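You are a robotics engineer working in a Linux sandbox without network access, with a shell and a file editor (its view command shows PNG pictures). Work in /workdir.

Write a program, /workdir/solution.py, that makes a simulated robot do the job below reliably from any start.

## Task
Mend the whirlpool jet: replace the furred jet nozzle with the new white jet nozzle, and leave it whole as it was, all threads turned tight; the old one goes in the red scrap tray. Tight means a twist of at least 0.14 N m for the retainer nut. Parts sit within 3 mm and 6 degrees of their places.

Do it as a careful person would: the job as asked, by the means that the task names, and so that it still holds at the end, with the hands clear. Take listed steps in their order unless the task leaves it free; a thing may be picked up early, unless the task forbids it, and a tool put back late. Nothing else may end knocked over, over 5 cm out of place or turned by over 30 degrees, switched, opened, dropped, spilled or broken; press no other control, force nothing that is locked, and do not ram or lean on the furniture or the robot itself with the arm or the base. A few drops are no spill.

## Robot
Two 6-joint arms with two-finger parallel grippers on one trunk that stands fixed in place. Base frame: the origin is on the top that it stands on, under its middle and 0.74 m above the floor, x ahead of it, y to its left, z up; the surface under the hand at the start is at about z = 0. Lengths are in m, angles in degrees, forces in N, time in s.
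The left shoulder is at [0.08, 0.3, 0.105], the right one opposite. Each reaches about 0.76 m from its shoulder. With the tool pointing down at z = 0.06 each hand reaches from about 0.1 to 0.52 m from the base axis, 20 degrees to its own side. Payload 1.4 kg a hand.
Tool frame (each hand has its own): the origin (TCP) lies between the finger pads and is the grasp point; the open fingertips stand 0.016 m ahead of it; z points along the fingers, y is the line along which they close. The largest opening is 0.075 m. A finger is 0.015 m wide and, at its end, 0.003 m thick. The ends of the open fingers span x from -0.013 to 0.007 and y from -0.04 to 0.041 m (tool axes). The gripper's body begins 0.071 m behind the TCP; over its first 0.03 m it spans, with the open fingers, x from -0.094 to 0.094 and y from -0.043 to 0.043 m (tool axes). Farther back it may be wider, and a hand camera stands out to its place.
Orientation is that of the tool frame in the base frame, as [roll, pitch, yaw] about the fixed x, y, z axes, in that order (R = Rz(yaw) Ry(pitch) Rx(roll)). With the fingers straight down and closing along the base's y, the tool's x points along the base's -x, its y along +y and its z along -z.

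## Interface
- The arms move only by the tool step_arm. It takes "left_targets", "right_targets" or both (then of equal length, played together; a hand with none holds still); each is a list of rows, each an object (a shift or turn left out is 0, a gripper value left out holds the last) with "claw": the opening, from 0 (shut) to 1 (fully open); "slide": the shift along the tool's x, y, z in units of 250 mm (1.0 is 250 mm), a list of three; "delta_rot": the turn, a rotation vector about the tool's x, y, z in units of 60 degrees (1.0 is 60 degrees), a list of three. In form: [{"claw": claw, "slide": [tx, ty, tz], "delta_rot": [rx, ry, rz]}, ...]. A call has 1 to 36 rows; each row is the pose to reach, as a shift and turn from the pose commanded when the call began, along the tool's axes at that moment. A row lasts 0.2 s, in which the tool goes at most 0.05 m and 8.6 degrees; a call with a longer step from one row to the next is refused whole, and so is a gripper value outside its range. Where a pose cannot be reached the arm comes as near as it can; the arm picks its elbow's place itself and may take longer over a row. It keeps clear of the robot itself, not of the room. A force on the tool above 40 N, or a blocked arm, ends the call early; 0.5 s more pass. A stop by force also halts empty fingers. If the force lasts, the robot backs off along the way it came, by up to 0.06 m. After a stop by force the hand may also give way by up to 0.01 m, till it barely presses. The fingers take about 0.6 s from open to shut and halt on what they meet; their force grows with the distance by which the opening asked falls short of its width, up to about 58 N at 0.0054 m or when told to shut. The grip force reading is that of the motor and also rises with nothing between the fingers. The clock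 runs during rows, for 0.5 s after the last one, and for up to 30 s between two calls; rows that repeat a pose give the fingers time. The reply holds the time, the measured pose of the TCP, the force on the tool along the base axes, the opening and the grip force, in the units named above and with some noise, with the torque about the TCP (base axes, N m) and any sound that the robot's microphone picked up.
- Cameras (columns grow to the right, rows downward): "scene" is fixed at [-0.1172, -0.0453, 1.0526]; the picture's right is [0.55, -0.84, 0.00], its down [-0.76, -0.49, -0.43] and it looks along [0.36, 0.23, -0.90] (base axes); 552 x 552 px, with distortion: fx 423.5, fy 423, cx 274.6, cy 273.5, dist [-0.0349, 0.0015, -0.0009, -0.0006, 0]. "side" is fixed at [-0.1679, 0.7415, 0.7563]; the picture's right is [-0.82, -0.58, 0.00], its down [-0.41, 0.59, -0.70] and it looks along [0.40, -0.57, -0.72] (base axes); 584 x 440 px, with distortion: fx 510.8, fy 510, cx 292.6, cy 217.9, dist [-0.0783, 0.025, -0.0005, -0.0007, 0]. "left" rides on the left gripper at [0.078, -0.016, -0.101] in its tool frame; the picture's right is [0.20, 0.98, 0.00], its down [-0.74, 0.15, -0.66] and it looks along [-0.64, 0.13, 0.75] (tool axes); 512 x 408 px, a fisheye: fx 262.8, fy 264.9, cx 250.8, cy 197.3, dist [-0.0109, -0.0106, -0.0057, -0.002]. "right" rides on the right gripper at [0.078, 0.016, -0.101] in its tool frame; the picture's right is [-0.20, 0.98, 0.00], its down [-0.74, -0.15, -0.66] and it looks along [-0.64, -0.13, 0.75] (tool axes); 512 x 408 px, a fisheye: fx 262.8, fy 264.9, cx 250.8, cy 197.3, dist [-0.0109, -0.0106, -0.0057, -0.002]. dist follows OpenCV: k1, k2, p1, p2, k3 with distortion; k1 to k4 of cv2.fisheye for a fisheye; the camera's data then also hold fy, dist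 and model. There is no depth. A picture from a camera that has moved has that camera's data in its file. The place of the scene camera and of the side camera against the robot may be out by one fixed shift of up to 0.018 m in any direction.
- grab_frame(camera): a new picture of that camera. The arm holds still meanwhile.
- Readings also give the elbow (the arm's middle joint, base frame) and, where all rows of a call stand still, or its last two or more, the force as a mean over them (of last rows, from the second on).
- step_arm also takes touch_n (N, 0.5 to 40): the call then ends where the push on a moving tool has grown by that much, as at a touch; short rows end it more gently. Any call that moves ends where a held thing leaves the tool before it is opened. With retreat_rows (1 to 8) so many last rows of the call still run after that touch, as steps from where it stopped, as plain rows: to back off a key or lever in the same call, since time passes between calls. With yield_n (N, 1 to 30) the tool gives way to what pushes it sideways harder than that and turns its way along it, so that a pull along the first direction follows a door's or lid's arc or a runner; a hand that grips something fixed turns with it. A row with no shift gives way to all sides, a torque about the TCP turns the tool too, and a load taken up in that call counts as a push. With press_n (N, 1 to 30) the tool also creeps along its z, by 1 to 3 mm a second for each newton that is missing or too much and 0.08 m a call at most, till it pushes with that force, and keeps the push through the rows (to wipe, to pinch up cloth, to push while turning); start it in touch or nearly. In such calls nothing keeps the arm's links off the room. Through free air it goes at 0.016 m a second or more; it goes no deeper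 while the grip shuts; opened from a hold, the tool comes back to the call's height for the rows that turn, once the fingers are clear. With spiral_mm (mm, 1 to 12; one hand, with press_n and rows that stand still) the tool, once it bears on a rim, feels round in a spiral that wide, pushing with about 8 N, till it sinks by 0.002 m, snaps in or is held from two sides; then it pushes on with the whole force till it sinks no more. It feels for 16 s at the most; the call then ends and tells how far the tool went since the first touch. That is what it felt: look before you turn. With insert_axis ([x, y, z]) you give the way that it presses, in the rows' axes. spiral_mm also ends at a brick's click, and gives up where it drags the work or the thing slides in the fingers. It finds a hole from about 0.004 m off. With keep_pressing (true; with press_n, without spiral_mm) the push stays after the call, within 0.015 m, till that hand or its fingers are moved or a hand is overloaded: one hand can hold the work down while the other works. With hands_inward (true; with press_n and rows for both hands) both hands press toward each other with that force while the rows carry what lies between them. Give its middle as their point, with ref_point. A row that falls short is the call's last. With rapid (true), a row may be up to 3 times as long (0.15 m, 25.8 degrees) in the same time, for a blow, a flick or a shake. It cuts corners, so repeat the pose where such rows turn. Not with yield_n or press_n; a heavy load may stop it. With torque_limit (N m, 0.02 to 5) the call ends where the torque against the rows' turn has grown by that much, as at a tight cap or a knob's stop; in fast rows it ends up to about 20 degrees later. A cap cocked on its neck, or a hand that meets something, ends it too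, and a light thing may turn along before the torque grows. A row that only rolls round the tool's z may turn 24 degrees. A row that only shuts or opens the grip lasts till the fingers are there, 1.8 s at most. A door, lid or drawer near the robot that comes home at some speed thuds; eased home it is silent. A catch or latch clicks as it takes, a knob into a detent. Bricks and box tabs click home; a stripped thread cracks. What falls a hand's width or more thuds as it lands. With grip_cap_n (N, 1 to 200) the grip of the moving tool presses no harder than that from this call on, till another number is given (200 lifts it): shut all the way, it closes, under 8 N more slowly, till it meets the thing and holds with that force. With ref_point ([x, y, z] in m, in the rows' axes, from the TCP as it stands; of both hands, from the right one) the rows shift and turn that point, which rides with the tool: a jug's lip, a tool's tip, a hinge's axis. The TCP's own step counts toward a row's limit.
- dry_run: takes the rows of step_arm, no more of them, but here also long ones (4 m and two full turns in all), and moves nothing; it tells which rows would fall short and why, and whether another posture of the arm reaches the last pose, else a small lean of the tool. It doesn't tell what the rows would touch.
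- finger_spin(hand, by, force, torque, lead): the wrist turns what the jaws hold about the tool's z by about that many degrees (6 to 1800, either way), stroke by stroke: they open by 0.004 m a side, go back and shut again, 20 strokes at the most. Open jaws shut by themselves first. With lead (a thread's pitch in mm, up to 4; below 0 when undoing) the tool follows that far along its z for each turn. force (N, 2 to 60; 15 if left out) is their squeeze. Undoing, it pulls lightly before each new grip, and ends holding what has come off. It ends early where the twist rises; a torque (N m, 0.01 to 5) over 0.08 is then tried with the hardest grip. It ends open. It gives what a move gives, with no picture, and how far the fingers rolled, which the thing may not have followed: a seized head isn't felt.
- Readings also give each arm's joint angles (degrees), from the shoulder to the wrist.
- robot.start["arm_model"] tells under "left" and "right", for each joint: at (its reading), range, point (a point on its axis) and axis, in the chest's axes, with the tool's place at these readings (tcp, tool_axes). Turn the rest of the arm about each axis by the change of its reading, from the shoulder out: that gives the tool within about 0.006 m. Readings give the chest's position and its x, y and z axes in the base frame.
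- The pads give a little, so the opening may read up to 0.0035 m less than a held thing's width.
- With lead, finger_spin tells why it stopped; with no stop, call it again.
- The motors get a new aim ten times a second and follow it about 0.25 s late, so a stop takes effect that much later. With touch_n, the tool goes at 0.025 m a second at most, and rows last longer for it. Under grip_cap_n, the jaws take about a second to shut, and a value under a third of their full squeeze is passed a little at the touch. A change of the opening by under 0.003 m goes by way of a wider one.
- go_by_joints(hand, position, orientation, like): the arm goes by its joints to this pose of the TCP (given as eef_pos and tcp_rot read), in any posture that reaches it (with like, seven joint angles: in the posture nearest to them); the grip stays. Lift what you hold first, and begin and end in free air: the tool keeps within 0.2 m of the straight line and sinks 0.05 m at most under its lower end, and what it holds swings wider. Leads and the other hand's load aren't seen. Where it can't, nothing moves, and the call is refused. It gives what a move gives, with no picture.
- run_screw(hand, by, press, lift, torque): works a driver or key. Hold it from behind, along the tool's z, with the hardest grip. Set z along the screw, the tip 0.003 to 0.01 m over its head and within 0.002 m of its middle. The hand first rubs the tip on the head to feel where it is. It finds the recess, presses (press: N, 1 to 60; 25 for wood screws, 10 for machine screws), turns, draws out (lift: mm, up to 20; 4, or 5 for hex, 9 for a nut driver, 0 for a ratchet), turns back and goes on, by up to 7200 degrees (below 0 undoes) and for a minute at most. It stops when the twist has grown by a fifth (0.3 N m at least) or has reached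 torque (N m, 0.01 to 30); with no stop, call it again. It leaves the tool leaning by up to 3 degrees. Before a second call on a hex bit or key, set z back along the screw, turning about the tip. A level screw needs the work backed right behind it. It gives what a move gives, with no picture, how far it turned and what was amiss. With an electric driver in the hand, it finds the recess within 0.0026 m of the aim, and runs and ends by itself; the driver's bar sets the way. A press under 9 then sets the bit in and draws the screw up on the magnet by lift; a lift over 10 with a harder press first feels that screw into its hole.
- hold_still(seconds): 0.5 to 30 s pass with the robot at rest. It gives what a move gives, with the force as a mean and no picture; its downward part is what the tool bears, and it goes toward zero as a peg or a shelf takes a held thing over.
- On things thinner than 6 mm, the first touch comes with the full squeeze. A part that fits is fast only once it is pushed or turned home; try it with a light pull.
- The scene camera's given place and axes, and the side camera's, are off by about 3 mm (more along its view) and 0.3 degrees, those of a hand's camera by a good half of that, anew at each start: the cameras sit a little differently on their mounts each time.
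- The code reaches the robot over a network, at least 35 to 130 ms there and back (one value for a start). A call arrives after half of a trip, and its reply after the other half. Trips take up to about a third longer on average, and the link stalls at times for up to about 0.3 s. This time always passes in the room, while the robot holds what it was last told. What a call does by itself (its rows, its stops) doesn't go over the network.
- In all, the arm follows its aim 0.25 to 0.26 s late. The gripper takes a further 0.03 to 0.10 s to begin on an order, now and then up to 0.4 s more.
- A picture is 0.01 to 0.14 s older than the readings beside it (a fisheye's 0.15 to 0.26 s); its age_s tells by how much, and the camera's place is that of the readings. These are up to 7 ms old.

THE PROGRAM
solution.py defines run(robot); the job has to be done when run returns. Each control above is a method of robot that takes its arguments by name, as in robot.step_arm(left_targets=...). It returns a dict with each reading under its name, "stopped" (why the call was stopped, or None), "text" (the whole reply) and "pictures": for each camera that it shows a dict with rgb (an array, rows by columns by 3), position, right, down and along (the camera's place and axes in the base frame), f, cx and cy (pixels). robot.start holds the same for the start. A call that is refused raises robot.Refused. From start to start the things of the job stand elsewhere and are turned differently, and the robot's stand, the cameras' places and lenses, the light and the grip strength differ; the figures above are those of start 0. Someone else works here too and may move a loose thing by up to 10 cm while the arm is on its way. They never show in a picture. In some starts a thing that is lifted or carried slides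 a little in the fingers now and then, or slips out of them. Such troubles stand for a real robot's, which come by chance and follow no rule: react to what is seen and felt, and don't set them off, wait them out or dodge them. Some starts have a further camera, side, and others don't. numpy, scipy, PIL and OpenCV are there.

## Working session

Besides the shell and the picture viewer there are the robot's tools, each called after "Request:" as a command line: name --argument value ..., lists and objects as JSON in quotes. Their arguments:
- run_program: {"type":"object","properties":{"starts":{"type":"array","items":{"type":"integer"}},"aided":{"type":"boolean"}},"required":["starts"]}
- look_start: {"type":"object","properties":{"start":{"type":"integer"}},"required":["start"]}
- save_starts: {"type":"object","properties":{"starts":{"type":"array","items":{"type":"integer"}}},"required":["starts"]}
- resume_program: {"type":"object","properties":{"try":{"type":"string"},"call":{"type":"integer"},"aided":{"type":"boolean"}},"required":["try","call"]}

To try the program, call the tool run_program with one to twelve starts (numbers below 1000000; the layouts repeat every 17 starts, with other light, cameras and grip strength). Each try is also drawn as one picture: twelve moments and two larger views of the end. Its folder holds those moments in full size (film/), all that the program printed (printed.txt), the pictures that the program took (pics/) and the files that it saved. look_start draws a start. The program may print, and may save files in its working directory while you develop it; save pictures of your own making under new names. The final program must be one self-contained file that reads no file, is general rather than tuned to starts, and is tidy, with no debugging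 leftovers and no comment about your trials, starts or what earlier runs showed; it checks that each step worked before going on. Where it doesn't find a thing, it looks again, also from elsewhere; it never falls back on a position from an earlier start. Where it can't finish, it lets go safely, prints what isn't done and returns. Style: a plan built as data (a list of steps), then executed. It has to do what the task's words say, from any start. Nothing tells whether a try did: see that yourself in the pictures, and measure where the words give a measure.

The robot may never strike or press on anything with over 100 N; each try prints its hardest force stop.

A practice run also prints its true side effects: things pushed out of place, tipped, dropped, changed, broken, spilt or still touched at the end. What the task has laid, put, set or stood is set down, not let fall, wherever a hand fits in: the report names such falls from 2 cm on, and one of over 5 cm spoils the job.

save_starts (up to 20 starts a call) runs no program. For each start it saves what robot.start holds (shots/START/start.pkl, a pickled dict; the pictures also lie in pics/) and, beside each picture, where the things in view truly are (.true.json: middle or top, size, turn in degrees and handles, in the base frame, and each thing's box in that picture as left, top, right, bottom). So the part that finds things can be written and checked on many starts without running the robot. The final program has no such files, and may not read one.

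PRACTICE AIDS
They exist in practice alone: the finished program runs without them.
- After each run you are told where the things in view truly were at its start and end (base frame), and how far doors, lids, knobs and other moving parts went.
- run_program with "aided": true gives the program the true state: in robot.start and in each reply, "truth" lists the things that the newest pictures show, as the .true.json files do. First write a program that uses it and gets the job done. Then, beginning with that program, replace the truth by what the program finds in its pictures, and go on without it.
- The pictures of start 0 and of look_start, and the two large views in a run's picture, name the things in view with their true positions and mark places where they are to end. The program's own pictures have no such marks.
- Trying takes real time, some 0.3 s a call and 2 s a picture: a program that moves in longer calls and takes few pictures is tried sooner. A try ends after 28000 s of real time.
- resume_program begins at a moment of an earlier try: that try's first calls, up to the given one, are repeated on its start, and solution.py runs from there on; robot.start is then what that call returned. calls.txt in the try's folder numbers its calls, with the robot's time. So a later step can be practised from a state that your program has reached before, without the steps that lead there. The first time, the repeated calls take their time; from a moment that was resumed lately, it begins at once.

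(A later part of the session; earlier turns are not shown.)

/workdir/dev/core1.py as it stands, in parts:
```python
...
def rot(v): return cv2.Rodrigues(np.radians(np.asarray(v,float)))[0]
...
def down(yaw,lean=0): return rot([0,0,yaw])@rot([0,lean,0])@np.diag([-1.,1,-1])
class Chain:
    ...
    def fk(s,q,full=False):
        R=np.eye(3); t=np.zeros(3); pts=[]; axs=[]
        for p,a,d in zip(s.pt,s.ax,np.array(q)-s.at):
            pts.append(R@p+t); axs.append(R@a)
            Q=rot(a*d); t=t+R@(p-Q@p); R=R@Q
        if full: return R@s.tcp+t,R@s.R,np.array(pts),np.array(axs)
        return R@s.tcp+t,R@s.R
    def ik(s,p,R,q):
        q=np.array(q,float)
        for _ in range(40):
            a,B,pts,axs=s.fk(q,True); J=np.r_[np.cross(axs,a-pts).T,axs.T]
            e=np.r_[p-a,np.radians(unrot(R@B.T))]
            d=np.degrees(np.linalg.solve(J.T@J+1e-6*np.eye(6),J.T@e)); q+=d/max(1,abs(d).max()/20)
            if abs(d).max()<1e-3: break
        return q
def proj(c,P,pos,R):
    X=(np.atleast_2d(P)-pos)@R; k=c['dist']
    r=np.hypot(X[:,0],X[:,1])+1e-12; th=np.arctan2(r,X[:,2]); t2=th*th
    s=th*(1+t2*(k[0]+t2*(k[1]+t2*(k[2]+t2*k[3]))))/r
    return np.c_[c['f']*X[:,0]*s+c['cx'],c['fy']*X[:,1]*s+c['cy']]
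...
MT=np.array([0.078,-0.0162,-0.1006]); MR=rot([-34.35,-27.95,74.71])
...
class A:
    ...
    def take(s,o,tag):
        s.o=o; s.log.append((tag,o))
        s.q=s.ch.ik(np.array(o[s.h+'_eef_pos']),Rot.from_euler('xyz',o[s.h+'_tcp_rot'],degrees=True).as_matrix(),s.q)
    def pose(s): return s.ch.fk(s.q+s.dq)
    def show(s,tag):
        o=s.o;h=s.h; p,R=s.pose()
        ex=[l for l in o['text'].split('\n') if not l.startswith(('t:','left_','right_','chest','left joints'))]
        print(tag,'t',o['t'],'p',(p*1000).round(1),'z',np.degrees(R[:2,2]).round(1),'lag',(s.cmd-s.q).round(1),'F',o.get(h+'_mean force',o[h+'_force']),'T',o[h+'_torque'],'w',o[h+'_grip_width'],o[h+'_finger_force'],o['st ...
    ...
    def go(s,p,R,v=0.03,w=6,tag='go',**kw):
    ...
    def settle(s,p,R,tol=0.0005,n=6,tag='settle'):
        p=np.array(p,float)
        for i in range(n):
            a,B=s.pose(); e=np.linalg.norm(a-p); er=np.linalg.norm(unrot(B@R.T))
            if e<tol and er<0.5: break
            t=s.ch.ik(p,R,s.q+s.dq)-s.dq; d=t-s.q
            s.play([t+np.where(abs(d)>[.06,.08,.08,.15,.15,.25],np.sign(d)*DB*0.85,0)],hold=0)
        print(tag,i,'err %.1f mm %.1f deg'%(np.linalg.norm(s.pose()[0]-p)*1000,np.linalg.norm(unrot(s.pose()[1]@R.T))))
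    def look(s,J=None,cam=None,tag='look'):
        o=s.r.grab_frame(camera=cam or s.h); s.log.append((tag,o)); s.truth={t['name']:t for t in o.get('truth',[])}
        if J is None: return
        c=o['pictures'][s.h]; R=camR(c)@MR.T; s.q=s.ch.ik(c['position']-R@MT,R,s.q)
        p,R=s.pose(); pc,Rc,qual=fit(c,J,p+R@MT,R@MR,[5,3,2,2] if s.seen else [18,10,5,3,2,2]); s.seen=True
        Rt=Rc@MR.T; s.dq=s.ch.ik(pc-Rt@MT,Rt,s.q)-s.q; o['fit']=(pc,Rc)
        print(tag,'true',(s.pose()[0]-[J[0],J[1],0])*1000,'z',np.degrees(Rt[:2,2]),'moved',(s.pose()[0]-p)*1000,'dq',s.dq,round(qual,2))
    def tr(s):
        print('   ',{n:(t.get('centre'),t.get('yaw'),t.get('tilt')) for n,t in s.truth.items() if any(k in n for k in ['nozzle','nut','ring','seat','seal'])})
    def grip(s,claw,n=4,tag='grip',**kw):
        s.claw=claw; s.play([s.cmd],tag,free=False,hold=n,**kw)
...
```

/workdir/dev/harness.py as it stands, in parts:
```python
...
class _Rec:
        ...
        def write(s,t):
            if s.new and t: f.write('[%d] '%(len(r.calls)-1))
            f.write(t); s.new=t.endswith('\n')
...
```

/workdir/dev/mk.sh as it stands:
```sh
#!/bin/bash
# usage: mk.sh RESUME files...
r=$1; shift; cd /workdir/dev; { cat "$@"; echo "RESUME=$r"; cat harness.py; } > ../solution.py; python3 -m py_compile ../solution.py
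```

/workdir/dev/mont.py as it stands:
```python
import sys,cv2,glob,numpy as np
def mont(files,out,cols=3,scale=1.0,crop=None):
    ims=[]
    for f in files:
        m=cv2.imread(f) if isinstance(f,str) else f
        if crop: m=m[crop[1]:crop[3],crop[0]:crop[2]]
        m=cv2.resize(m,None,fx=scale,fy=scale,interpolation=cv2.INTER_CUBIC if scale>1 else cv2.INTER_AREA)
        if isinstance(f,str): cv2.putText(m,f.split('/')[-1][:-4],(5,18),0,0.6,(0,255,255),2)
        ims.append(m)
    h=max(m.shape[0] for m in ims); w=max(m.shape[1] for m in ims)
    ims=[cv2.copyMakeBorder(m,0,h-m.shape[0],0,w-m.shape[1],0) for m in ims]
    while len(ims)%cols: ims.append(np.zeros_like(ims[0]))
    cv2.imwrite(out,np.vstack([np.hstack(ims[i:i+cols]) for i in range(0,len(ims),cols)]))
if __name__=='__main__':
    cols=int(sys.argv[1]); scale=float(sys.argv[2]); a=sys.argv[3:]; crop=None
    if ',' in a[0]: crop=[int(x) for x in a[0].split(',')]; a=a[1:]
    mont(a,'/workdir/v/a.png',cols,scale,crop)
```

```bash
cd /workdir; cat > dev/lg.sh <<'EOF'
#!/bin/bash
# lg.sh run from
awk -F'[][]' -v n=${2:-0} -v m=${3:-99999} '$2+0>=n && $2+0<=m || $2==""' /workdir/runs/$1*/log.txt | sed "s/'white jet nozzle'/W/; s/'chrome trim ring'/R/; s/'furred jet nozzle'/F/; s/'retainer nut'/N/; s/'//g; s/  */ /g; s/, /,/g"
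EOF
chmod +x dev/lg.sh; dev/lg.sh 006 59 | sed 's/W: ([^)]*),//; s/R: ([^)]*),//; s/ dq .*\]//' | cut -c1-200
```

```text
[59] grip t 59.6 p [280.8 139.5 79.6] z [-0.2 0.3] lag [ 0.2 -0.8 0.2 -0.2 -0.2 0.2] F [1.02,-0.86,-1.95] T [0.02,-0.06,-0.04] w 0.0636 0.0 
[64] settle 4 err 0.4 mm 0.1 deg
[65] look true [ 2.05 -2.66 80.78] z [0.1 0.28] moved [ 2.37 -2.14 0.91] 0.83
[65] {N: ([0.28,0.137,0.074],-90.0,0),F: ([0.28,0.137,0.083],-90.0,0)}
[66] grip t 69.0 p [282.1 135.6 80.6] z [-0.1 0.4] lag [ 0.5 -0. 0.7 -0.1 0.1 -0.2] F [1.72,-0.9,3.01] T [0.02,0.06,0.01] w 0.0474 28.5 
[67] go t 71.5 p [283.7 136.5 80.4] z [ 0.6 -0.7] lag [-0.1 1. -0.9 1. -0.3 1.3] F [-3.7,4.1,-1.0] T [-0.06,0.46,-0.07] w 0.0472 27.7 
[68] go t 74.2 p [285.2 138.6 80.6] z [1. 0.3] lag [-0.1 -0.9 1.2 1.1 -1.3 0.9] F [6.4,-3.1,2.2] T [-0.13,-0.12,-0.11] w 0.0472 27.6 
[69] go t 76.8 p [286.1 140.6 80.4] z [1.1 0.8] lag [ 0.1 -1. 1.2 -0.1 -2. 0.8] F [6.8,-4.3,2.1] T [0.35,0.1,-0.1] w 0.0472 27.0 
[70] look true [-0.01 1.78 80.63] z [1.33 0.39] moved [-5.44 -1.76 0.38] 0.88
[70] {N: ([0.28,0.137,0.075],59.0,0),F: ([0.28,0.137,0.083],-90.0,0)}
[71] go t 78.1 p [279.8 139.4 80.7] z [0.2 0.6] lag [-0.4 0.9 -1.9 1.4 -1.4 0.2] F [-6.85,2.06,-5.4] T [-0.2,-0.36,-0.09] w 0.0472 26.9 
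[72] look true [-0.19 1.82 80.69] z [0.54 0.36] moved [ 0.43 -0.54 0.21] 0.88
[72] {N: ([0.28,0.137,0.075],59.0,0),F: ([0.28,0.137,0.083],-90.0,0)}
[73] go t 79.3 p [280.6 137.9 80.8] z [0.5 0.3] lag [ 0. 1.1 -1.1 0.9 -1.3 -1.2] F [-6.6,3.0,-2.3] T [-0.14,-0.24,0.08] w 0.0471 26.5 
[74] grip t 80.9 p [278.7 137.7 81.1] z [-0.1 0.5] lag [-0.1 0.9 -0.9 0.2 -1.2 -1.2] F [-5.87,3.06,-2.6] T [0.01,-0.07,0.01] w 0.0642 0.1 
[81] settle 5 err 0.9 mm 0.2 deg
[82] look true [ 4.75 -0.45 79.94] z [-0.22 0.59] moved [ 4.62 0.18 -0.97] 0.77
[82] {N: ([0.28,0.137,0.075],59.0,0),F: ([0.28,0.137,0.083],-90.0,0)}
[83] grip t 94.7 p [283.7 139.3 79.9] z [-0.8 0.9] lag [-0.1 0. -0. -0. 0.1 -0.2] F [0.69,-1.49,0.09] T [0.1,-0.02,0.01] w 0.048 28.7 
[84] go t 97.3 p [282.7 138.5 80. ] z [ 0.5 -0.2] lag [-0.2 1. -1.3 0. 0.6 2. ] F [-3.6,5.3,-0.5] T [-0.13,0.44,-0.07] w 0.0477 27.9 
[85] go t 99.9 p [281.9 137.9 80. ] z [0.2 0.2] lag [-0.4 -1.1 0.9 0.6 -1.1 1.5] F [5.9,-4.2,0.9] T [0.01,-0.14,-0.08] w 0.0476 27.4 
[86] go t 102.5 p [283. 136.8 79.8] z [ 0.6 -0. ] lag [-0.4 -1. 0.8 0.2 -1. 1.2] F [7.0,-4.3,1.9] T [0.33,0.21,-0.13] w 0.0476 27.5 
[87] look true [-3.14 -0.64 80.5 ] z [ 0.55 -0.39] moved [-5.79 -0.66 1.16] 0.81
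[87] {N: ([0.28,0.137,0.076],-153.0,0),F: ([0.28,0.137,0.083],-90.0,0)}
[88] go t 103.9 p [277.1 137. 80.6] z [-0.4 0. ] lag [-0.7 0.7 -2. 1.5 0.4 1.1] F [-7.47,0.35,-3.05] T [-0.14,-0.22,-0.05] w 0.0475 26.8 
[89] look true [-3.16 -0.71 80.68] z [-0.24 -0.4 ] moved [ 0.31 -0.79 0.11] 0.87
[89] {N: ([0.28,0.137,0.076],-153.0,0),F: ([0.28,0.137,0.083],-90.0,0)}
[90] go t 105.0 p [277.7 136.3 80.6] z [-0.1 -0.4] lag [-0.4 1.1 -1.6 1.1 1.2 -0.4] F [-7.5,0.9,0.1] T [-0.14,-0.18,0.09] w 0.0475 27.2 
[91] grip t 107.0 p [277.7 135.7 80.8] z [-0.2 -0.6] lag [-0.4 1.1 -1.5 1.1 1.4 -0.3] F [0.1,-0.43,0.09] T [0.01,0.01,0.05] w 0.0632 0.0 
[96] settle 3 err 0.9 mm 0.5 deg
[97] look true [ 3.9 1.69 81.25] z [-0.07 1.1 ] moved [ 4.78 1.85 -0.4 ] 0.76
[97] {N: ([0.28,0.137,0.076],-153.0,0),F: ([0.28,0.137,0.083],-90.0,0)}
[98] grip t 119.4 p [283. 140.3 81.3] z [-0.3 1.3] lag [ 0.4 0. -0.1 -0.5 0.1 -0.3] F [1.75,-0.54,0.43] T [-0.06,-0.01,0.05] w 0.0472 28.2 
[99] go t 122.0 p [280.8 139.6 80.8] z [-0.1 -0.1] lag [ 0. 1. -1.4 -0.4 -0.6 1.7] F [-5.1,5.5,0.3] T [0.0,0.49,-0.12] w 0.0473 26.5 
[100] go t 124.6 p [281. 139.1 80.9] z [0.1 0.3] lag [-0.2 -0.9 0.7 -0.1 0.3 1.4] F [6.4,-3.1,1.9] T [-0.05,0.06,-0.08] w 0.047 26.6 
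[101] go t 127.2 p [282.1 137.4 80.7] z [0.3 0.1] lag [-0.4 -1.1 0.9 -0.1 -1. 1.1] F [6.3,-4.8,2.2] T [0.57,0.09,-0.15] w 0.047 26.3 
[102] look true [-0.98 -1.8 79.63] z [0.03 1.23] moved [-2.56 -2.47 -1.09] 0.59
[102] {N: ([0.28,0.137,0.077],-5.0,0),F: ([0.28,0.137,0.083],-90.0,0)}
[103] go t 128.7 p [279.1 135.5 80.2] z [-0.3 1. ] lag [-1.2 -1.8 -1.2 1.2 -1.5 -0.1] F [-0.29,-6.6,-7.58] T [0.66,0.25,-0.09] w 0.047 26.4 
[104] look true [-3.9 -1.24 81.77] z [ 0.21 -0.86] moved [-2.55 0.04 1.56] 0.8
[104] {N: ([0.28,0.137,0.077],-5.0,0),F: ([0.28,0.137,0.083],-90.0,0)}
[105] go t 129.8 p [277.3 135.8 80.8] z [-0.2 -0.5] lag [-0.6 1.1 -1.7 1.2 1.4 0.2] F [-8.9,0.9,-2.5] T [-0.22,-0.35,0.02] w 0.047 26.6 
[106] grip t 131.4 p [280.5 138.1 83.4] z [-0. -0.1] lag [-0.1 0.9 -0.9 0.5 0.9 0.2] F [-7.07,2.09,-3.09] T [-0.12,-0.01,-0.01] w 0.0641 0.0 
[113] settle 5 err 0.4 mm 0.3 deg
[114] look true [ 4.86 -0.91 82.33] z [0.12 0.26] moved [ 5.57 -0.77 0.38] 0.77
[114] {N: ([0.28,0.137,0.077],-5.0,0),F: ([0.28,0.137,0.083],-90.0,0)}
[115] grip t 145.1 p [284.1 138.3 82.7] z [-0.3 0.6] lag [-0.2 0. -0.1 0.1 0.1 -0.5] F [-1.07,-1.15,0.0] T [0.01,-0.17,0.02] w 0.047 28.5 
[116] go t 147.8 p [283. 137.6 82.1] z [ 0.2 -0.5] lag [ 0.1 0.8 -1. 0.1 0.3 1.6] F [-4.1,4.4,-0.4] T [0.06,0.42,-0.08] w 0.0469 28.3 
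[117] go t 150.4 p [282.7 137.3 82.6] z [0.5 0. ] lag [-0.3 -0.9 1. 0.8 0.1 1.2] F [6.6,-4.5,3.1] T [-0.22,0.04,-0.09] w 0.0469 28.4 
[118] go t 153.0 p [283.8 136.5 82.1] z [ 1.1 -0. ] lag [-0.5 -0.8 0.7 0.4 -1.3 0.9] F [5.4,-6.0,3.0] T [0.45,-0.03,-0.12] w 0.0469 28.3 
[119] look true [-2.86 -0.46 82.74] z [ 0.84 -0.32] moved [-6.12 -0.22 0.67] 0.84
[119] {N: ([0.28,0.137,0.077],144.0,0),F: ([0.28,0.137,0.083],-90.0,0)}
[120] go t 154.3 p [277.2 136.7 82.9] z [-0.2 -0.1] lag [-0.7 1. -2.1 1.6 -0.2 0.6] F [-7.6,1.62,-3.21] T [-0.4,-0.42,-0.1] w 0.0469 28.7 
[121] look true [-2.87 -0.49 82.89] z [-0.09 -0.51] moved [ 0.66 -0.59 0.03] 0.84
[121] {N: ([0.28,0.137,0.077],145.0,0),F: ([0.28,0.137,0.083],-90.0,0)}
[122] go t 155.5 p [278. 136.4 82.7] z [ 0. -0.3] lag [-0.2 1.3 -1.6 1. 1.1 -1. ] F [-6.5,1.9,0.2] T [-0.01,-0.1,0.1] w 0.0469 28.4 
[123] grip t 157.5 p [278.5 135.9 82.9] z [ 0. -0.5] lag [-0.1 1.2 -1.5 1.1 1.2 -0.7] F [-0.14,-0.48,0.01] T [0.0,-0.01,0.01] w 0.0639 0.1 
[131] settle 5 err 1.2 mm 0.4 deg
[132] look true [ 2.73 0.74 82.18] z [-0.51 1.01] moved [ 3.8 0.18 -0.4 ] 0.75
[132] {N: ([0.28,0.137,0.077],144.0,0),F: ([0.28,0.137,0.083],-90.0,0)}
[133] grip t 172.1 p [283. 138.5 82.3] z [-0.6 1. ] lag [-0.4 -0.1 -0.8 -0.3 0.2 0. ] F [-2.25,0.6,-0.9] T [0.06,-0.09,-0.07] w 0.0467 28.8 
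[134] go t 174.7 p [281.4 137.8 81.8] z [ 0.1 -0.5] lag [-0.1 1. -1.5 0.1 0.5 1.8] F [-4.2,4.2,-0.3] T [-0.09,0.63,-0.08] w 0.0467 27.9 
[135] go t 177.3 p [280.9 138.1 82.1] z [0. 0.3] lag [-0.4 -1.1 0.8 0.9 0.4 1.2] F [5.7,-2.4,0.8] T [-0.42,-0.16,-0.07] w 0.0467 28.7 
[136] go t 179.9 p [282.1 136.8 81.8] z [0.5 0.2] lag [-0.6 -1. 0.7 0.2 -1.1 0.9] F [5.5,-4.6,2.0] T [0.27,-0.01,-0.06] w 0.0467 28.5 
[137] look true [-2.73 -0.36 82.58] z [ 0.57 -0.31] moved [-4.42 -0.21 0.98] 0.79
[137] {N: ([0.28,0.137,0.078],-67.0,0),F: ([0.28,0.137,0.083],-90.0,0)}
[138] go t 181.3 p [277.1 137. 82.9] z [-0.4 0.3] lag [-0.8 0.7 -2. 1.4 -0.1 0.6] F [-8.41,2.38,-6.44] T [-0.46,-0.52,-0.01] w 0.0467 28.3 
[139] look true [-2.74 -0.42 82.81] z [-0.06 -0.01] moved [ 0.38 -0.9 -0.09] 0.84
[139] {N: ([0.28,0.137,0.078],-66.0,0),F: ([0.28,0.137,0.083],-90.0,0)}
[140] go t 182.4 p [277.8 136.2 82.7] z [-0. -0.] lag [-0.8 1.1 -1.5 1. 0.1 -1. ] F [-7.1,1.4,-5.0] T [-0.23,-0.37,0.15] w 0.0467 27.8 
[141] grip t 184.0 p [278.8 137.8 85.1] z [-0.2 0.1] lag [-0.4 0.9 -0.8 0.2 0.1 -0.7] F [-6.7,1.59,-2.88] T [0.01,-0.04,0.08] w 0.0641 0.0 
[146] settle 3 err 0.6 mm 0.4 deg
[147] look true [ 3.42 1.74 84.51] z [-0.15 1.02] moved [ 4.33 2.05 -0.2 ] 0.74
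[147] {N: ([0.28,0.137,0.078],-66.0,0),F: ([0.28,0.137,0.083],-90.0,0)}
[148] grip t 196.0 p [282.5 139.5 84.6] z [-0.5 1.1] lag [-0.1 0.1 -0.7 -1. 0.2 -0.5] F [-2.23,2.66,-0.66] T [-0.15,-0.11,0.03] w 0.0467 28.9 
[149] go t 198.6 p [281.4 139.3 83.9] z [-0.1 -0.1] lag [-0. 0.9 -1.2 -0.5 -0.2 2. ] F [-3.3,3.1,-0.4] T [0.03,0.51,-0.13] w 0.0467 28.7 
[150] go t 201.2 p [281.8 139.1 83.9] z [0.2 0.2] lag [-0.2 -0.9 0.9 -0.4 -0. 1.7] F [5.8,-2.3,0.6] T [-0.21,-0.18,-0.07] w 0.0467 27.9 
[151] go t 203.8 p [282.4 138.1 83.6] z [0.3 0.2] lag [-0.2 -1.2 1.1 -0.3 -1.1 1.8] F [4.3,-3.3,1.7] T [0.3,-0.21,-0.08] w 0.0467 28.4 
[152] look true [-2.88 -0.48 84.68] z [ 0.43 -0.47] moved [-4.49 -2.13 1.1 ] 0.83
[152] {N: ([0.28,0.137,0.079],82.0,0),F: ([0.28,0.137,0.083],-90.0,0)}
[153] go t 205.1 p [277.7 137.2 84.8] z [-0.5 -0.1] lag [-0.5 0.6 -1.7 1.3 1. 1.4] F [-7.96,0.99,-5.65] T [-0.47,-0.55,-0.05] w 0.0467 27.7 
[154] look true [-2.89 -0.56 84.81] z [-0.26 -0.46] moved [ 0.08 -0.85 0.34] 0.84
[154] {N: ([0.28,0.137,0.079],83.0,0),F: ([0.28,0.137,0.083],-90.0,0)}
[155] go t 206.3 p [278.3 136.1 84.8] z [-0.1 -0.4] lag [-0.2 1.1 -1.3 0.6 1.2 0.9] F [-8.4,3.0,0.2] T [-0.51,-0.5,-0.01] w 0.0467 28.2 
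[156] grip t 207.9 p [279.2 137. 84.6] z [ 0.1 -0.1] lag [-0.2 1. -1.2 0.6 0.8 0.7] F [-5.88,2.37,-2.55] T [-0.1,0.02,-0.06] w 0.064 0.1 
[162] settle 4 err 0.2 mm 0.1 deg
[163] look true [ 4.29 0.95 84.18] z [-0.34 0.92] moved [ 4.48 1.65 -1.05] 0.76
[163] {N: ([0.28,0.137,0.079],83.0,0),F: ([0.28,0.137,0.083],-90.0,0)}
[164] grip t 221.0 p [282.7 139.3 85.7] z [-0.8 1.1] lag [ 0.1 0.1 -0.6 -0.8 0.4 -0.5] F [-1.15,0.98,-0.98] T [-0.23,-0.62,-0.03] w 0.0468 28.2 
[165] go t 223.6 p [281.9 139.6 85.5] z [ 0.1 -0.2] lag [ 0.1 1.1 -1.2 -0.5 0.9 2.1] F [-4.5,5.2,0.1] T [-0.08,0.5,-0.08] w 0.0468 28.9 
[166] go t 226.2 p [281.6 138.4 85.5] z [0.3 0.1] lag [-0.3 -0.8 0.9 -0.4 -0.1 1.5] F [6.5,-3.6,1.3] T [-0.07,0.1,-0.12] w 0.0468 27.7 
[167] go t 228.8 p [282.3 137.8 85. ] z [0.4 0.4] lag [-0.4 -1.1 1.1 -0.4 -1.4 0.9] F [5.9,-2.0,1.1] T [0.03,0.07,-0.08] w 0.0468 28.3 
[168] look true [-2.88 -0.53 86.53] z [ 0.62 -0.15] moved [-4.65 -1.43 1.48] 0.81
[168] {N: ([0.28,0.137,0.08],-128.0,0),F: ([0.28,0.137,0.083],-90.0,0)}
[169] go t 230.2 p [277.3 136.9 86.6] z [-0.3 0.2] lag [-0.8 0.8 -1.7 1.1 -0.5 1. ] F [-8.21,2.35,-6.37] T [-0.35,-0.58,-0.04] w 0.0468 27.9 
[170] look true [-2.84 -0.52 86.68] z [-0.05 -0.28] moved [ 0.3 -0.53 0.02] 0.84
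[170] {N: ([0.28,0.137,0.08],-127.0,0),F: ([0.28,0.137,0.083],-90.0,0)}
[171] go t 231.3 p [278.3 136.3 86.1] z [ 0. -0.1] lag [-0.6 1.1 -1.2 -0. 0.9 -0.7] F [-9.3,1.8,-0.2] T [-0.23,-0.33,0.08] w 0.0468 27.9 
[172] grip t 233.3 p [277.7 135.7 86.4] z [ 0. -0.3] lag [-0.7 1.2 -1.2 -0. 1. -0.6] F [-0.31,0.2,0.03] T [0.0,0.01,0.0] w 0.0638 0.1 
[178] settle 4 err 0.6 mm 0.2 deg
[179] look true [ 5.82 -0.49 85.47] z [-0.02 0.38] moved [ 6.71 -0.59 -0.25] 0.74
[179] {N: ([0.28,0.137,0.08],-127.0,0),F: ([0.28,0.137,0.083],-90.0,0)}
[180] grip t 246.3 p [285.1 139.2 86. ] z [-0.5 0.7] lag [ 0.3 0.1 0. -0.1 0.2 -0.2] F [-0.75,0.3,-0.54] T [-0.09,-0.2,0.06] w 0.0469 28.4 
[181] go t 248.9 p [283.8 138. 87.8] z [0.7 0.1] lag [-0.3 0.8 -0.5 -0.6 -0.1 1.5] F [-4.5,4.8,-2.7] T [-0.08,0.02,-0.07] w 0.0469 28.2 
[182] go t 251.5 p [283.2 136.7 86.4] z [ 0.2 -0.4] lag [-0.1 -1.1 1.3 -0.4 -0.6 1.4] F [5.7,-3.8,1.4] T [-0.1,0.02,-0.03] w 0.0469 28.6 
[183] go t 254.1 p [284.9 136.4 86.9] z [ 1. -0.1] lag [-0.3 -1. 1.3 0.2 0. 1.4] F [4.5,-3.1,1.2] T [-0.03,-0.06,-0.05] w 0.0469 28.2 
[184] look true [-3.78 -1.17 87.44] z [ 0.81 -0.23] moved [-8.23 -0.61 0.68] 0.76
[184] {N: ([0.28,0.137,0.082],22.0,0),F: ([0.28,0.137,0.083],-90.0,0)}
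[185] go t 255.5 p [279.3 136.6 93.4] z [ 0.2 -0.4] lag [-0.4 1.3 -0.8 0.4 -0.3 0.8] F [-5.78,1.68,-2.75] T [-0.02,-0.04,-0.07] w 0.0469 28.6 
[186] look true [-0.86 -0.13 93.73] z [ 0.2 -0.87] moved [ 0.45 -0.31 0.55] 0.71
[186] {N: ([0.283,0.138,0.088],24.0,0),F: ([0.28,0.137,0.083],-90.0,0)}
```

```bash
cd /workdir/dev; python3 -c "
from core1 import *
from mont import mont
ims=[]
for i in [0,5,7]:
    o=pickle.load(open(f'../shots/{i}/start.pkl','rb')); c=o['pictures']['left']
    row=[]
    for sg in [-1,1]:
        x,z=np.meshgrid(np.arange(-0.04,0.02,0.0002),np.arange(-0.05,0.025,0.0002)); P=np.c_[x.ravel(),np.full(x.size,sg*0.0375),z.ravel()]
        uv=proj(c,P,MT,MR).reshape(*x.shape,2).astype(np.float32)
        im=cv2.remap((255*(c['rgb'][...,::-1]/255.)**0.45).astype(np.uint8),uv[...,0],uv[...,1],cv2.INTER_CUBIC)
        for a in range(0,300,50):
            for b in range(0,375,50): cv2.circle(im,(a,b),2 if (a,b)!=(200,250) else 4,(0,255,0),-1)
        ims.append(im)
mont(ims,'../v/a.png',6,0.8)
"
```

```text
(no output)
```

View /workdir/v/a.png

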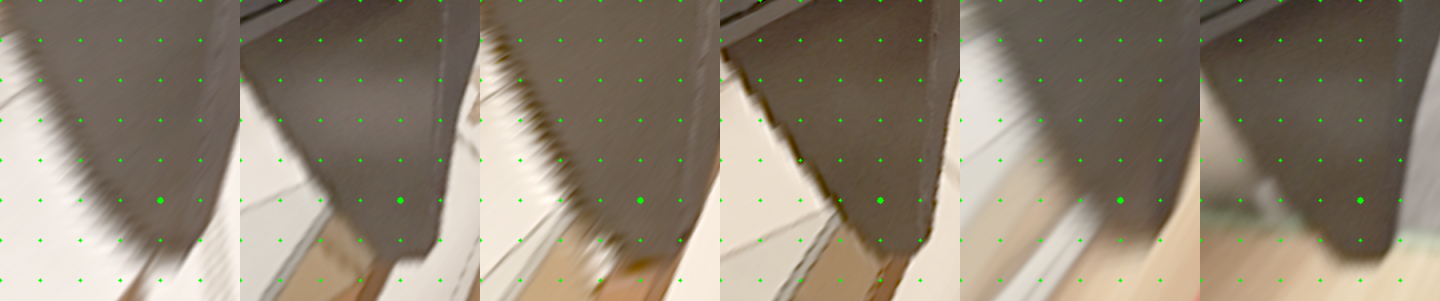

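```bash
cd /workdir/dev && python3 - <<'EOF'
s=open('e5.py').read()
s+='''    print('=====')
    a.go(J+0.125*Z,down(yaw+75),v=0.008); a.go(J+0.13*Z,R); a.look(J); a.tr()
    N=np.array([0.2,0.01,0]); RN=down(-64)
    a.go(N+0.13*Z,RN); a.go(N+0.03*Z,RN); a.look(); a.tr()
    a.go(N+0.012*Z,RN,v=0.003,free=False); a.look(); a.tr()
    a.grip(1.0); a.go(N+0.06*Z,RN,v=0.015); a.look(); a.tr(); a.go(N+0.14*Z,RN)
    a.claw=0.55; a.go(J+0.14*Z,R); a.look(J); a.go(J+0.105*Z,R,v=0.015); a.settle(J+0.105*Z,R,n=3); a.look(J); a.tr()
    a.grip(0.0,grip_cap_n=20,n=5); a.look(J); a.tr()
    a.go(J+0.14*Z,R,v=0.006); a.look(J); a.tr()
    T=np.array(a.truth['jet scrap']['top']); T[2]=0; RT=down(0)
    a.go(T+0.14*Z,RT); a.go(T+0.06*Z,RT); a.look(); a.tr()
    a.go(T+0.041*Z,RT,v=0.004,free=False); a.look(); a.tr()
    a.grip(0.45); a.go(T+0.14*Z,RT,v=0.02); a.look(); a.tr()
    a.go(J+0.14*Z,R); a.look(J);  a.go(J+0.11*Z,R); a.look(J); a.tr()
    W=np.array([0.293,0.019,0]); RW=down(-50)
    a.claw=0.6; a.go(W+0.12*Z,RW); a.go(W+0.07*Z,RW); a.look(); a.go(W+0.04*Z,RW,v=0.01); a.settle(W+0.04*Z,RW,n=3); a.look(); a.tr()
    a.grip(0.0,grip_cap_n=20,n=5); a.look(); a.tr()
    a.go(W+0.135*Z,RW,v=0.02); a.go(J+0.135*Z,R); a.look(J); a.tr()
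'''
open('e6.py','w').write(s)
EOF
./mk.sh "('006_start3',186)" core1.py e6.py
```

```text
(no output)
```

Request:
resume_program --try "006_start3" --call 186 --aided true

```text
start 3: the program ran to its end; ended at 314 s after 48 calls; force stops 0; side effects: jet nozzle is still touched; picture: runs/007_start3/film.png
truly, at the start (base frame, m): white jet nozzle middle [0.293, 0.019, 0.018], turned -87.0 degrees; retainer nut middle [0.28, 0.137, 0.074], turned -90.0 degrees; chrome trim ring middle [0.28, 0.137, 0.073], turned -90.0 degrees; furred jet nozzle middle [0.28, 0.137, 0.083], turned -90.0 degrees; jet scrap top [0.265, 0.294, 0.004], turned -87.0 degrees; white mosaic tile middle [0.358, -0.238, 0.006], turned -87.0 degrees; green mosaic tile middle [0.438, -0.238, 0.006], turned -88.0 degrees; green mosaic tile middle [0.278, -0.238, 0.006], turned -95.0 degrees; red scrap tray middle [0.265, 0.294, 0.013], turned -87.0 degrees; blue mosaic tile middle [0.358, -0.153, 0.006], turned -86.0 degrees; blue mosaic tile middle [0.438, -0.153, 0.006], turned -92.0 degrees; drain leaflet middle [0.594, -0.393, 0.133], turned -90.0 degrees; jet leaflet middle [0.53, 0.126, 0.133], turned -80.0 degrees; white mosaic tile middle [0.278, -0.153, 0.006], turned -93.0 degrees; drain cover middle [0.41, -0.483, 0.004], turned -90.0 degrees; spacer block middle [0.195, -0.253, 0.007], turned 0.0 degrees
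truly, at the end (base frame, m): seat ring middle [0.28, 0.137, 0.061], turned -90.0 degrees; white jet nozzle middle [0.273, 0.131, 0.106], turned -73.0 degrees; retainer nut middle [0.201, 0.006, 0.011], turned -80.0 degrees; chrome trim ring middle [0.16, 0.097, 0.017], turned -114.0 degrees; furred jet nozzle middle [0.264, 0.29, 0.022], turned -53.0 degrees; jet scrap top [0.265, 0.294, 0.004], turned -87.0 degrees; white mosaic tile middle [0.358, -0.238, 0.006], turned -87.0 degrees; green mosaic tile middle [0.438, -0.238, 0.006], turned -88.0 degrees; green mosaic tile middle [0.278, -0.238, 0.006], turned -95.0 degrees; blue mosaic tile middle [0.358, -0.153, 0.006], turned -86.0 degrees; blue mosaic tile middle [0.438, -0.153, 0.006], turned -92.0 degrees; red scrap tray middle [0.265, 0.294, 0.013], turned -87.0 degrees; drain leaflet middle [0.594, -0.393, 0.133], turned -90.0 degrees; white mosaic tile middle [0.278, -0.153, 0.006], turned -93.0 degrees; drain cover middle [0.41, -0.483, 0.004], turned -90.0 degrees; spacer block middle [0.195, -0.253, 0.007], turned 0.0 degrees
```

```bash
cd /workdir; dev/lg.sh 007 187 | sed 's/R: ([^)]*),//; s/ dq .*\]//; s/lag [^F]*//; s/T \[[^]]*\]//' | cut -c1-200; ls runs/007*/pics | grep left.png | tr '\n' ' '
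```

```text
[187] go t 260.3 p [279.6 136.2 126.7] z [0.2 0. ] F [-5.5,2.8,-4.8]  w 0.0471 28.6 
[188] go t 263.7 p [280. 137.5 130.3] z [ 0.1 -0.2] F [-5.5,4.1,-3.6]  w 0.0471 29.0 
[189] look true [ 2.7 2.37 129.63] z [-0.03 0.51] moved [ 2.77 2.09 -0.65] 0.78
[189] {W: ([0.293,0.019,0.018],-87.0,0),N: ([0.285,0.137,0.124],-50.0,1),F: ([0.281,0.137,0.083],-90.0,0)}
[190] go t 265.9 p [199.5 9.9 130.2] z [-0. 0.2] F [-4.1,8.8,-4.8]  w 0.0471 28.0 
[191] go t 267.5 p [199.5 10.2 30.1] z [0. 0.3] F [0.7,-1.5,2.6]  w 0.0471 28.0 
[192] {W: ([0.293,0.019,0.018],-87.0,0),N: ([0.201,0.006,0.022],-80.0,1),F: ([0.281,0.137,0.083],-90.0,0)}
[193] go t 269.8 p [200.4 10.6 19.9] z [ 0.1 -0.2] F [1.2,-5.9,10.4]  w 0.0471 28.0 
[194] {W: ([0.293,0.019,0.018],-87.0,0),N: ([0.202,0.007,0.012],-80.0,1),F: ([0.281,0.137,0.083],-90.0,0)}
[195] grip t 271.7 p [189.9 5.8 21.5] z [-1.9 -1.2] F [-1.33,-6.0,11.06]  w 0.0744 0.1 
[196] go t 273.1 p [200.9 13.4 57.5] z [0.5 0.3] F [-0.6,0.6,-2.5]  w 0.0751 0.0 
[197] {W: ([0.293,0.019,0.018],-87.0,0),N: ([0.201,0.006,0.011],-80.0,0),F: ([0.281,0.137,0.083],-90.0,0)}
[198] go t 274.6 p [199.7 8.5 139. ] z [-0.2 -0. ] F [-1.7,4.1,-3.5]  w 0.0751 0.0 
[199] go t 276.6 p [284.1 137.1 139.2] z [-0. 0.4] F [5.8,-3.6,3.3]  w 0.0408 0.1 
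[200] look true [ 2.68 -0.6 138.89] z [-0.02 0.16] moved [-1.01 -0.65 -0.32] 0.96
[201] go t 278.3 p [276.6 136.9 104.7] z [-0.3 -0. ] F [6.5,-3.5,1.2]  w 0.0408 0.0 
[204] settle 2 err 1.7 mm 0.6 deg
[205] look true [ 0.86 0.24 104.73] z [-0.22 -0.15] moved [ 1.29 -0.14 1.13] 0.88
[205] {W: ([0.293,0.019,0.018],-87.0,0),N: ([0.201,0.006,0.011],-80.0,0),F: ([0.281,0.137,0.083],-90.0,0)}
[206] grip t 284.4 p [281.6 137.9 104.5] z [-0.2 -0.1] F [-0.72,-0.43,1.98]  w 0.014 16.5 
[207] look true [ 0.34 0.97 103.57] z [-0.5 0.05] moved [-0.74 0.45 -1.08] 0.88
[207] {W: ([0.293,0.019,0.018],-87.0,0),N: ([0.201,0.006,0.011],-80.0,0),F: ([0.28,0.136,0.083],-90.0,1)}
[208] go t 286.8 p [281. 137.4 137.5] z [0.1 0.1] F [-2.1,1.9,-2.7]  w 0.014 16.8 
[209] look true [ 1.36 0.57 137.02] z [0.07 0.28] moved [ 0.85 0.16 -0.27] 0.88
[209] {seat ring: ([0.28,0.137,0.061],-90.0,0),W: ([0.293,0.019,0.018],-87.0,0),N: ([0.201,0.006,0.011],-80.0,0),F: ([0.281,0.137,0.117],-89.0,0)}
[210] go t 289.1 p [264.1 292.7 139.1] z [-0.5 -0. ] F [6.0,-1.1,2.5]  w 0.014 16.3 
[211] go t 290.6 p [267. 296.6 57.6] z [0.1 0. ] F [0.7,-1.1,3.0]  w 0.014 16.4 
[212] {seat ring: ([0.28,0.137,0.061],-90.0,0),W: ([0.293,0.019,0.018],-87.0,0),N: ([0.201,0.006,0.011],-80.0,0),F: ([0.265,0.294,0.038],-55.0,1)}
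[213] go t 292.5 p [264.9 293.2 43.2] z [0.3 0.1] F [-0.5,1.8,2.8]  w 0.014 16.6 
[214] {W: ([0.293,0.019,0.018],-87.0,0),N: ([0.201,0.006,0.011],-80.0,0),F: ([0.263,0.292,0.024],-53.0,1)}
[215] grip t 294.4 p [264.6 292.9 42.7] z [0.2 0.1] F [0.26,1.62,2.93]  w 0.0338 0.0 
[216] go t 296.2 p [264.7 294.3 140.5] z [-0. -0.] F [-4.5,-1.5,-4.8]  w 0.0338 0.1 
[217] {seat ring: ([0.28,0.137,0.061],-90.0,0),W: ([0.293,0.019,0.018],-87.0,0),N: ([0.201,0.006,0.011],-80.0,0),F: ([0.264,0.29,0.022],-53.0,0)}
[218] go t 298.5 p [281.9 135.4 137.2] z [-1.5 0.4] F [-6.3,4.4,-4.3]  w 0.0338 0.0 
[219] look true [ 2.32 -2.06 137.13] z [-1.18 0.11] moved [ 0.94 -0.33 0. ] 0.96
[220] go t 299.7 p [280.1 140.2 108.1] z [-0.1 1.1] F [5.8,-3.6,2.6]  w 0.0338 0.0 
[221] look true [ 1.95 6.41 106.64] z [-1.77 1.05] moved [ 1.18 4.27 -1.6 ] 0.44
[221] {seat ring: ([0.28,0.137,0.061],-90.0,0),W: ([0.293,0.019,0.018],-87.0,0),N: ([0.201,0.006,0.011],-80.0,0),F: ([0.264,0.29,0.022],-53.0,0)}
[222] go t 301.6 p [293.5 18.9 123. ] z [ 0.9 -0.8] F [-6.2,8.6,-4.2]  w 0.0447 0.0 
[223] go t 302.8 p [292.8 20. 71. ] z [-0.4 0.5] F [1.0,-0.7,2.0]  w 0.0447 0.0 
[225] go t 304.5 p [294.3 18.8 41. ] z [ 0.2 -0.3] F [0.7,-0.1,2.3]  w 0.0447 0.0 
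[228] settle 2 err 1.1 mm 0.5 deg
[229] {seat ring: ([0.28,0.137,0.061],-90.0,0),W: ([0.293,0.019,0.018],-87.0,0),N: ([0.201,0.006,0.011],-80.0,0),F: ([0.264,0.29,0.022],-53.0,0)}
[230] grip t 310.8 p [293.8 17.4 39. ] z [ 0.2 -0.2] F [-2.57,3.66,0.52]  w 0.0138 16.7 
[231] {seat ring: ([0.28,0.137,0.061],-90.0,0),W: ([0.288,0.016,0.018],-86.0,1),N: ([0.201,0.006,0.011],-80.0,0),F: ([0.264,0.29,0.022],-53.0,0)}
[232] go t 312.7 p [294. 20.7 129.6] z [0.1 0.1] F [-5.0,4.6,-4.1]  w 0.0138 16.5 
[233] go t 314.3 p [279.6 134.4 127.2] z [-1.4 1.4] F [4.4,-4.7,2.5]  w 0.0137 16.1 
[234] look true [ -4.35 -6.52 129.68] z [-0.28 1.49] moved [-4.15 -3.27 2.92] 0.88
[234] {seat ring: ([0.28,0.137,0.061],-90.0,0),W: ([0.273,0.131,0.106],-73.0,2),N: ([0.201,0.006,0.011],-80.0,0),F: ([0.264,0.29,0.022],-53.0,0)}
222_left.png 225_left.png 229_left.png 231_left.png 234_left.png 237_left.png 243_left.png 245_left.png 247_left.png 250_left.png 252_left.png 256_left.png 258_left.png 260_left.png 263_left.png 268_left.png 270_left.png 274_left.png 
```

```bash
cd /workdir; python3 dev/mont.py 4 1.5 130,0,380,260 $(ls runs/007*/pics/*left.png | sed -n '1p;3p;4p;5p;7p;8p;11p;14p;15p;16p;17p;18p')
```

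```text
(no output)
```

View /workdir/v/a.png

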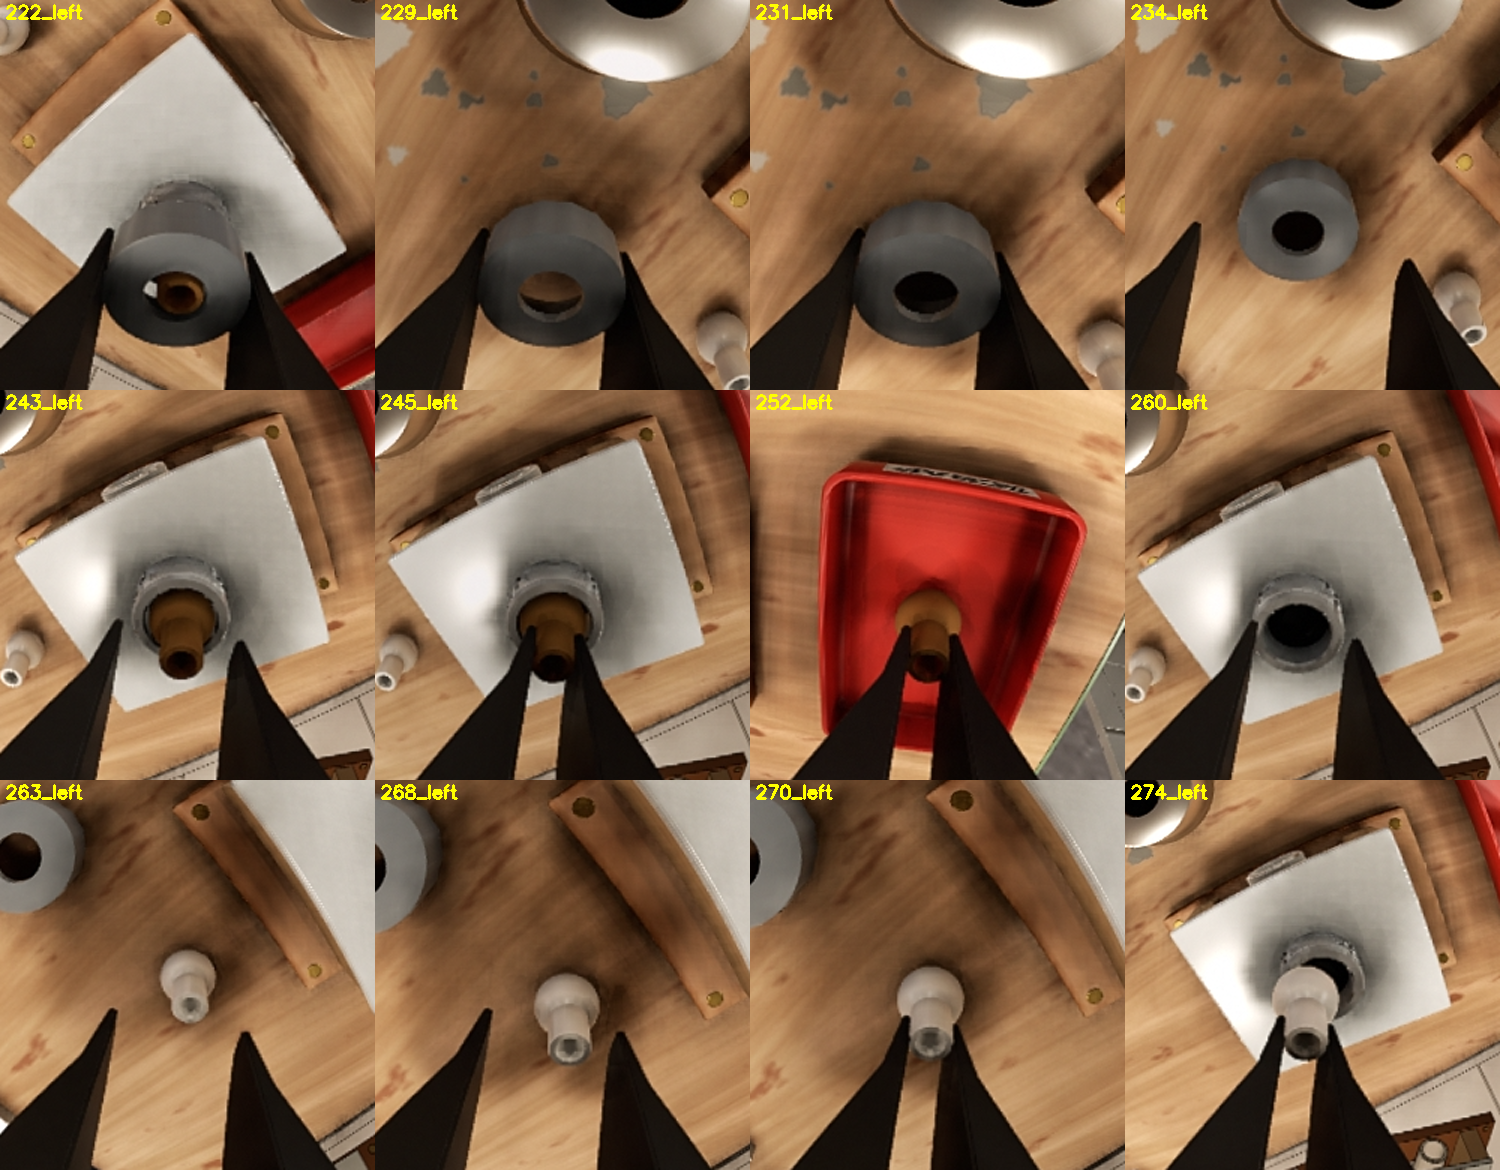

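```bash
cd /workdir/dev && python3 - <<'EOF'
s=open('e6.py').read()
s+='''    def servo(name,z,R,n=2):
        for i in range(n):
            e=J+z*Z-np.array(a.truth[name]['centre']); t=a.pose()[0]+e
            a.go(t,R,tag=''); a.settle(t,R,n=3,tol=0.0008); a.look(J); a.tr()
    Wn='white jet nozzle'; Nn='retainer nut'; Rn='chrome trim ring'
    servo(Wn,0.097,R)
    t=a.pose()[0]
    for dz in [0.008,0.012,0.016]:
        a.go(t-dz*Z,R,v=0.003,free=False,hold=2); a.look(); a.tr()
    a.grip(0.5); a.go(J+0.14*Z,R,v=0.015); a.look(J); a.tr()
    N=np.array(a.truth[Nn]['centre']); N[2]=0
    a.claw=1; a.go(N+0.13*Z,RN); a.go(N+0.021*Z,RN,v=0.02); a.settle(N+0.021*Z,RN,n=3)
    a.grip(0.0,grip_cap_n=30,n=6); a.look(); a.tr(); a.go(N+0.135*Z,RN); R1=down(yaw+60); a.go(J+0.135*Z,R1); a.look(J); a.tr()
    servo(Nn,0.115,R1); servo(Nn,0.092,R1,1)
    t=a.pose()[0]
    for dz in [0.006,0.010,0.014]:
        a.go(t-dz*Z,R1,v=0.003,free=False,hold=2); a.look(); a.tr()
    def roll(deg,step,dz=0,tag='roll',**kw):
        n=int(np.ceil(abs(deg)/step)); rows=[dict(claw=a.claw,slide=[0,0,dz*(i+1)/n/0.25],delta_rot=[0,0,deg*(i+1)/n/60]) for i in range(n)]
        p,Rc=a.ch.fk(a.cmd); a.take(robot.step_arm(left_targets=rows,**kw),tag)
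        a.cmd=a.ch.ik(p+Rc[:,2]*dz,Rc@rot([0,0,deg]),a.q) if not a.o['stopped'] else a.q.copy()
        a.show(tag+' q6 %.1f'%a.q[5]); return a.o['stopped']
    for k in range(9):
        st=roll(135,15,0.0008,torque_limit=0.12); a.look(); a.tr()
        if st and k>2: break
        a.grip(0.85,n=2); z=a.truth[Nn]['centre'][2]+0.009
        a.go(J+z*Z,R1,w=8); a.grip(0.0,n=4)
    for k in range(8): roll(1.5,1.5)
    a.look(); a.tr()
'''
open('e7.py','w').write(s)
EOF
./mk.sh "('007_start3',234)" core1.py e7.py; tail -2 ../runs/007*/calls.txt
```

```text
233 314.3 s step_arm
234 314.4 s grab_frame
```

Request:
resume_program --try "007_start3" --call 234 --aided true

```text
start 3: the program ran to its end; ended at 366 s after 51 calls; force stops 0; side effects: none; picture: runs/008_start3/film.png
truly, at the start (base frame, m): white jet nozzle middle [0.293, 0.019, 0.018], turned -87.0 degrees; retainer nut middle [0.28, 0.137, 0.074], turned -90.0 degrees; chrome trim ring middle [0.28, 0.137, 0.073], turned -90.0 degrees; furred jet nozzle middle [0.28, 0.137, 0.083], turned -90.0 degrees; jet scrap top [0.265, 0.294, 0.004], turned -87.0 degrees; white mosaic tile middle [0.358, -0.238, 0.006], turned -87.0 degrees; green mosaic tile middle [0.438, -0.238, 0.006], turned -88.0 degrees; green mosaic tile middle [0.278, -0.238, 0.006], turned -95.0 degrees; red scrap tray middle [0.265, 0.294, 0.013], turned -87.0 degrees; blue mosaic tile middle [0.358, -0.153, 0.006], turned -86.0 degrees; blue mosaic tile middle [0.438, -0.153, 0.006], turned -92.0 degrees; drain leaflet middle [0.594, -0.393, 0.133], turned -90.0 degrees; jet leaflet middle [0.53, 0.126, 0.133], turned -80.0 degrees; white mosaic tile middle [0.278, -0.153, 0.006], turned -93.0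 degrees; drain cover middle [0.41, -0.483, 0.004], turned -90.0 degrees; spacer block middle [0.195, -0.253, 0.007], turned 0.0 degrees
truly, at the end (base frame, m): white jet nozzle middle [0.28, 0.138, 0.083], turned -76.0 degrees; retainer nut middle [0.28, 0.137, 0.08], turned -123.0 degrees; chrome trim ring middle [0.16, 0.097, 0.017], turned -114.0 degrees; furred jet nozzle middle [0.264, 0.29, 0.022], turned -53.0 degrees; jet scrap top [0.265, 0.294, 0.004], turned -87.0 degrees; white mosaic tile middle [0.358, -0.238, 0.006], turned -87.0 degrees; green mosaic tile middle [0.438, -0.238, 0.006], turned -88.0 degrees; red scrap tray middle [0.265, 0.294, 0.013], turned -87.0 degrees; green mosaic tile middle [0.278, -0.238, 0.006], turned -95.0 degrees; blue mosaic tile middle [0.358, -0.153, 0.006], turned -86.0 degrees; blue mosaic tile middle [0.438, -0.153, 0.006], turned -92.0 degrees; drain leaflet middle [0.594, -0.393, 0.133], turned -90.0 degrees; white mosaic tile middle [0.278, -0.153, 0.006], turned -93.0 degrees; drain cover middle [0.41, -0.483, 0.004], turned -90.0 degrees; spacer block middle [0.195, -0.253, 0.007], turned 0.0 degrees; spacer block middle [0.195, -0.353, 0.007], turned 0.0 degrees
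Traceback (most recent call last):
Refused: row 1 steps farther than a row can; nothing moved
```

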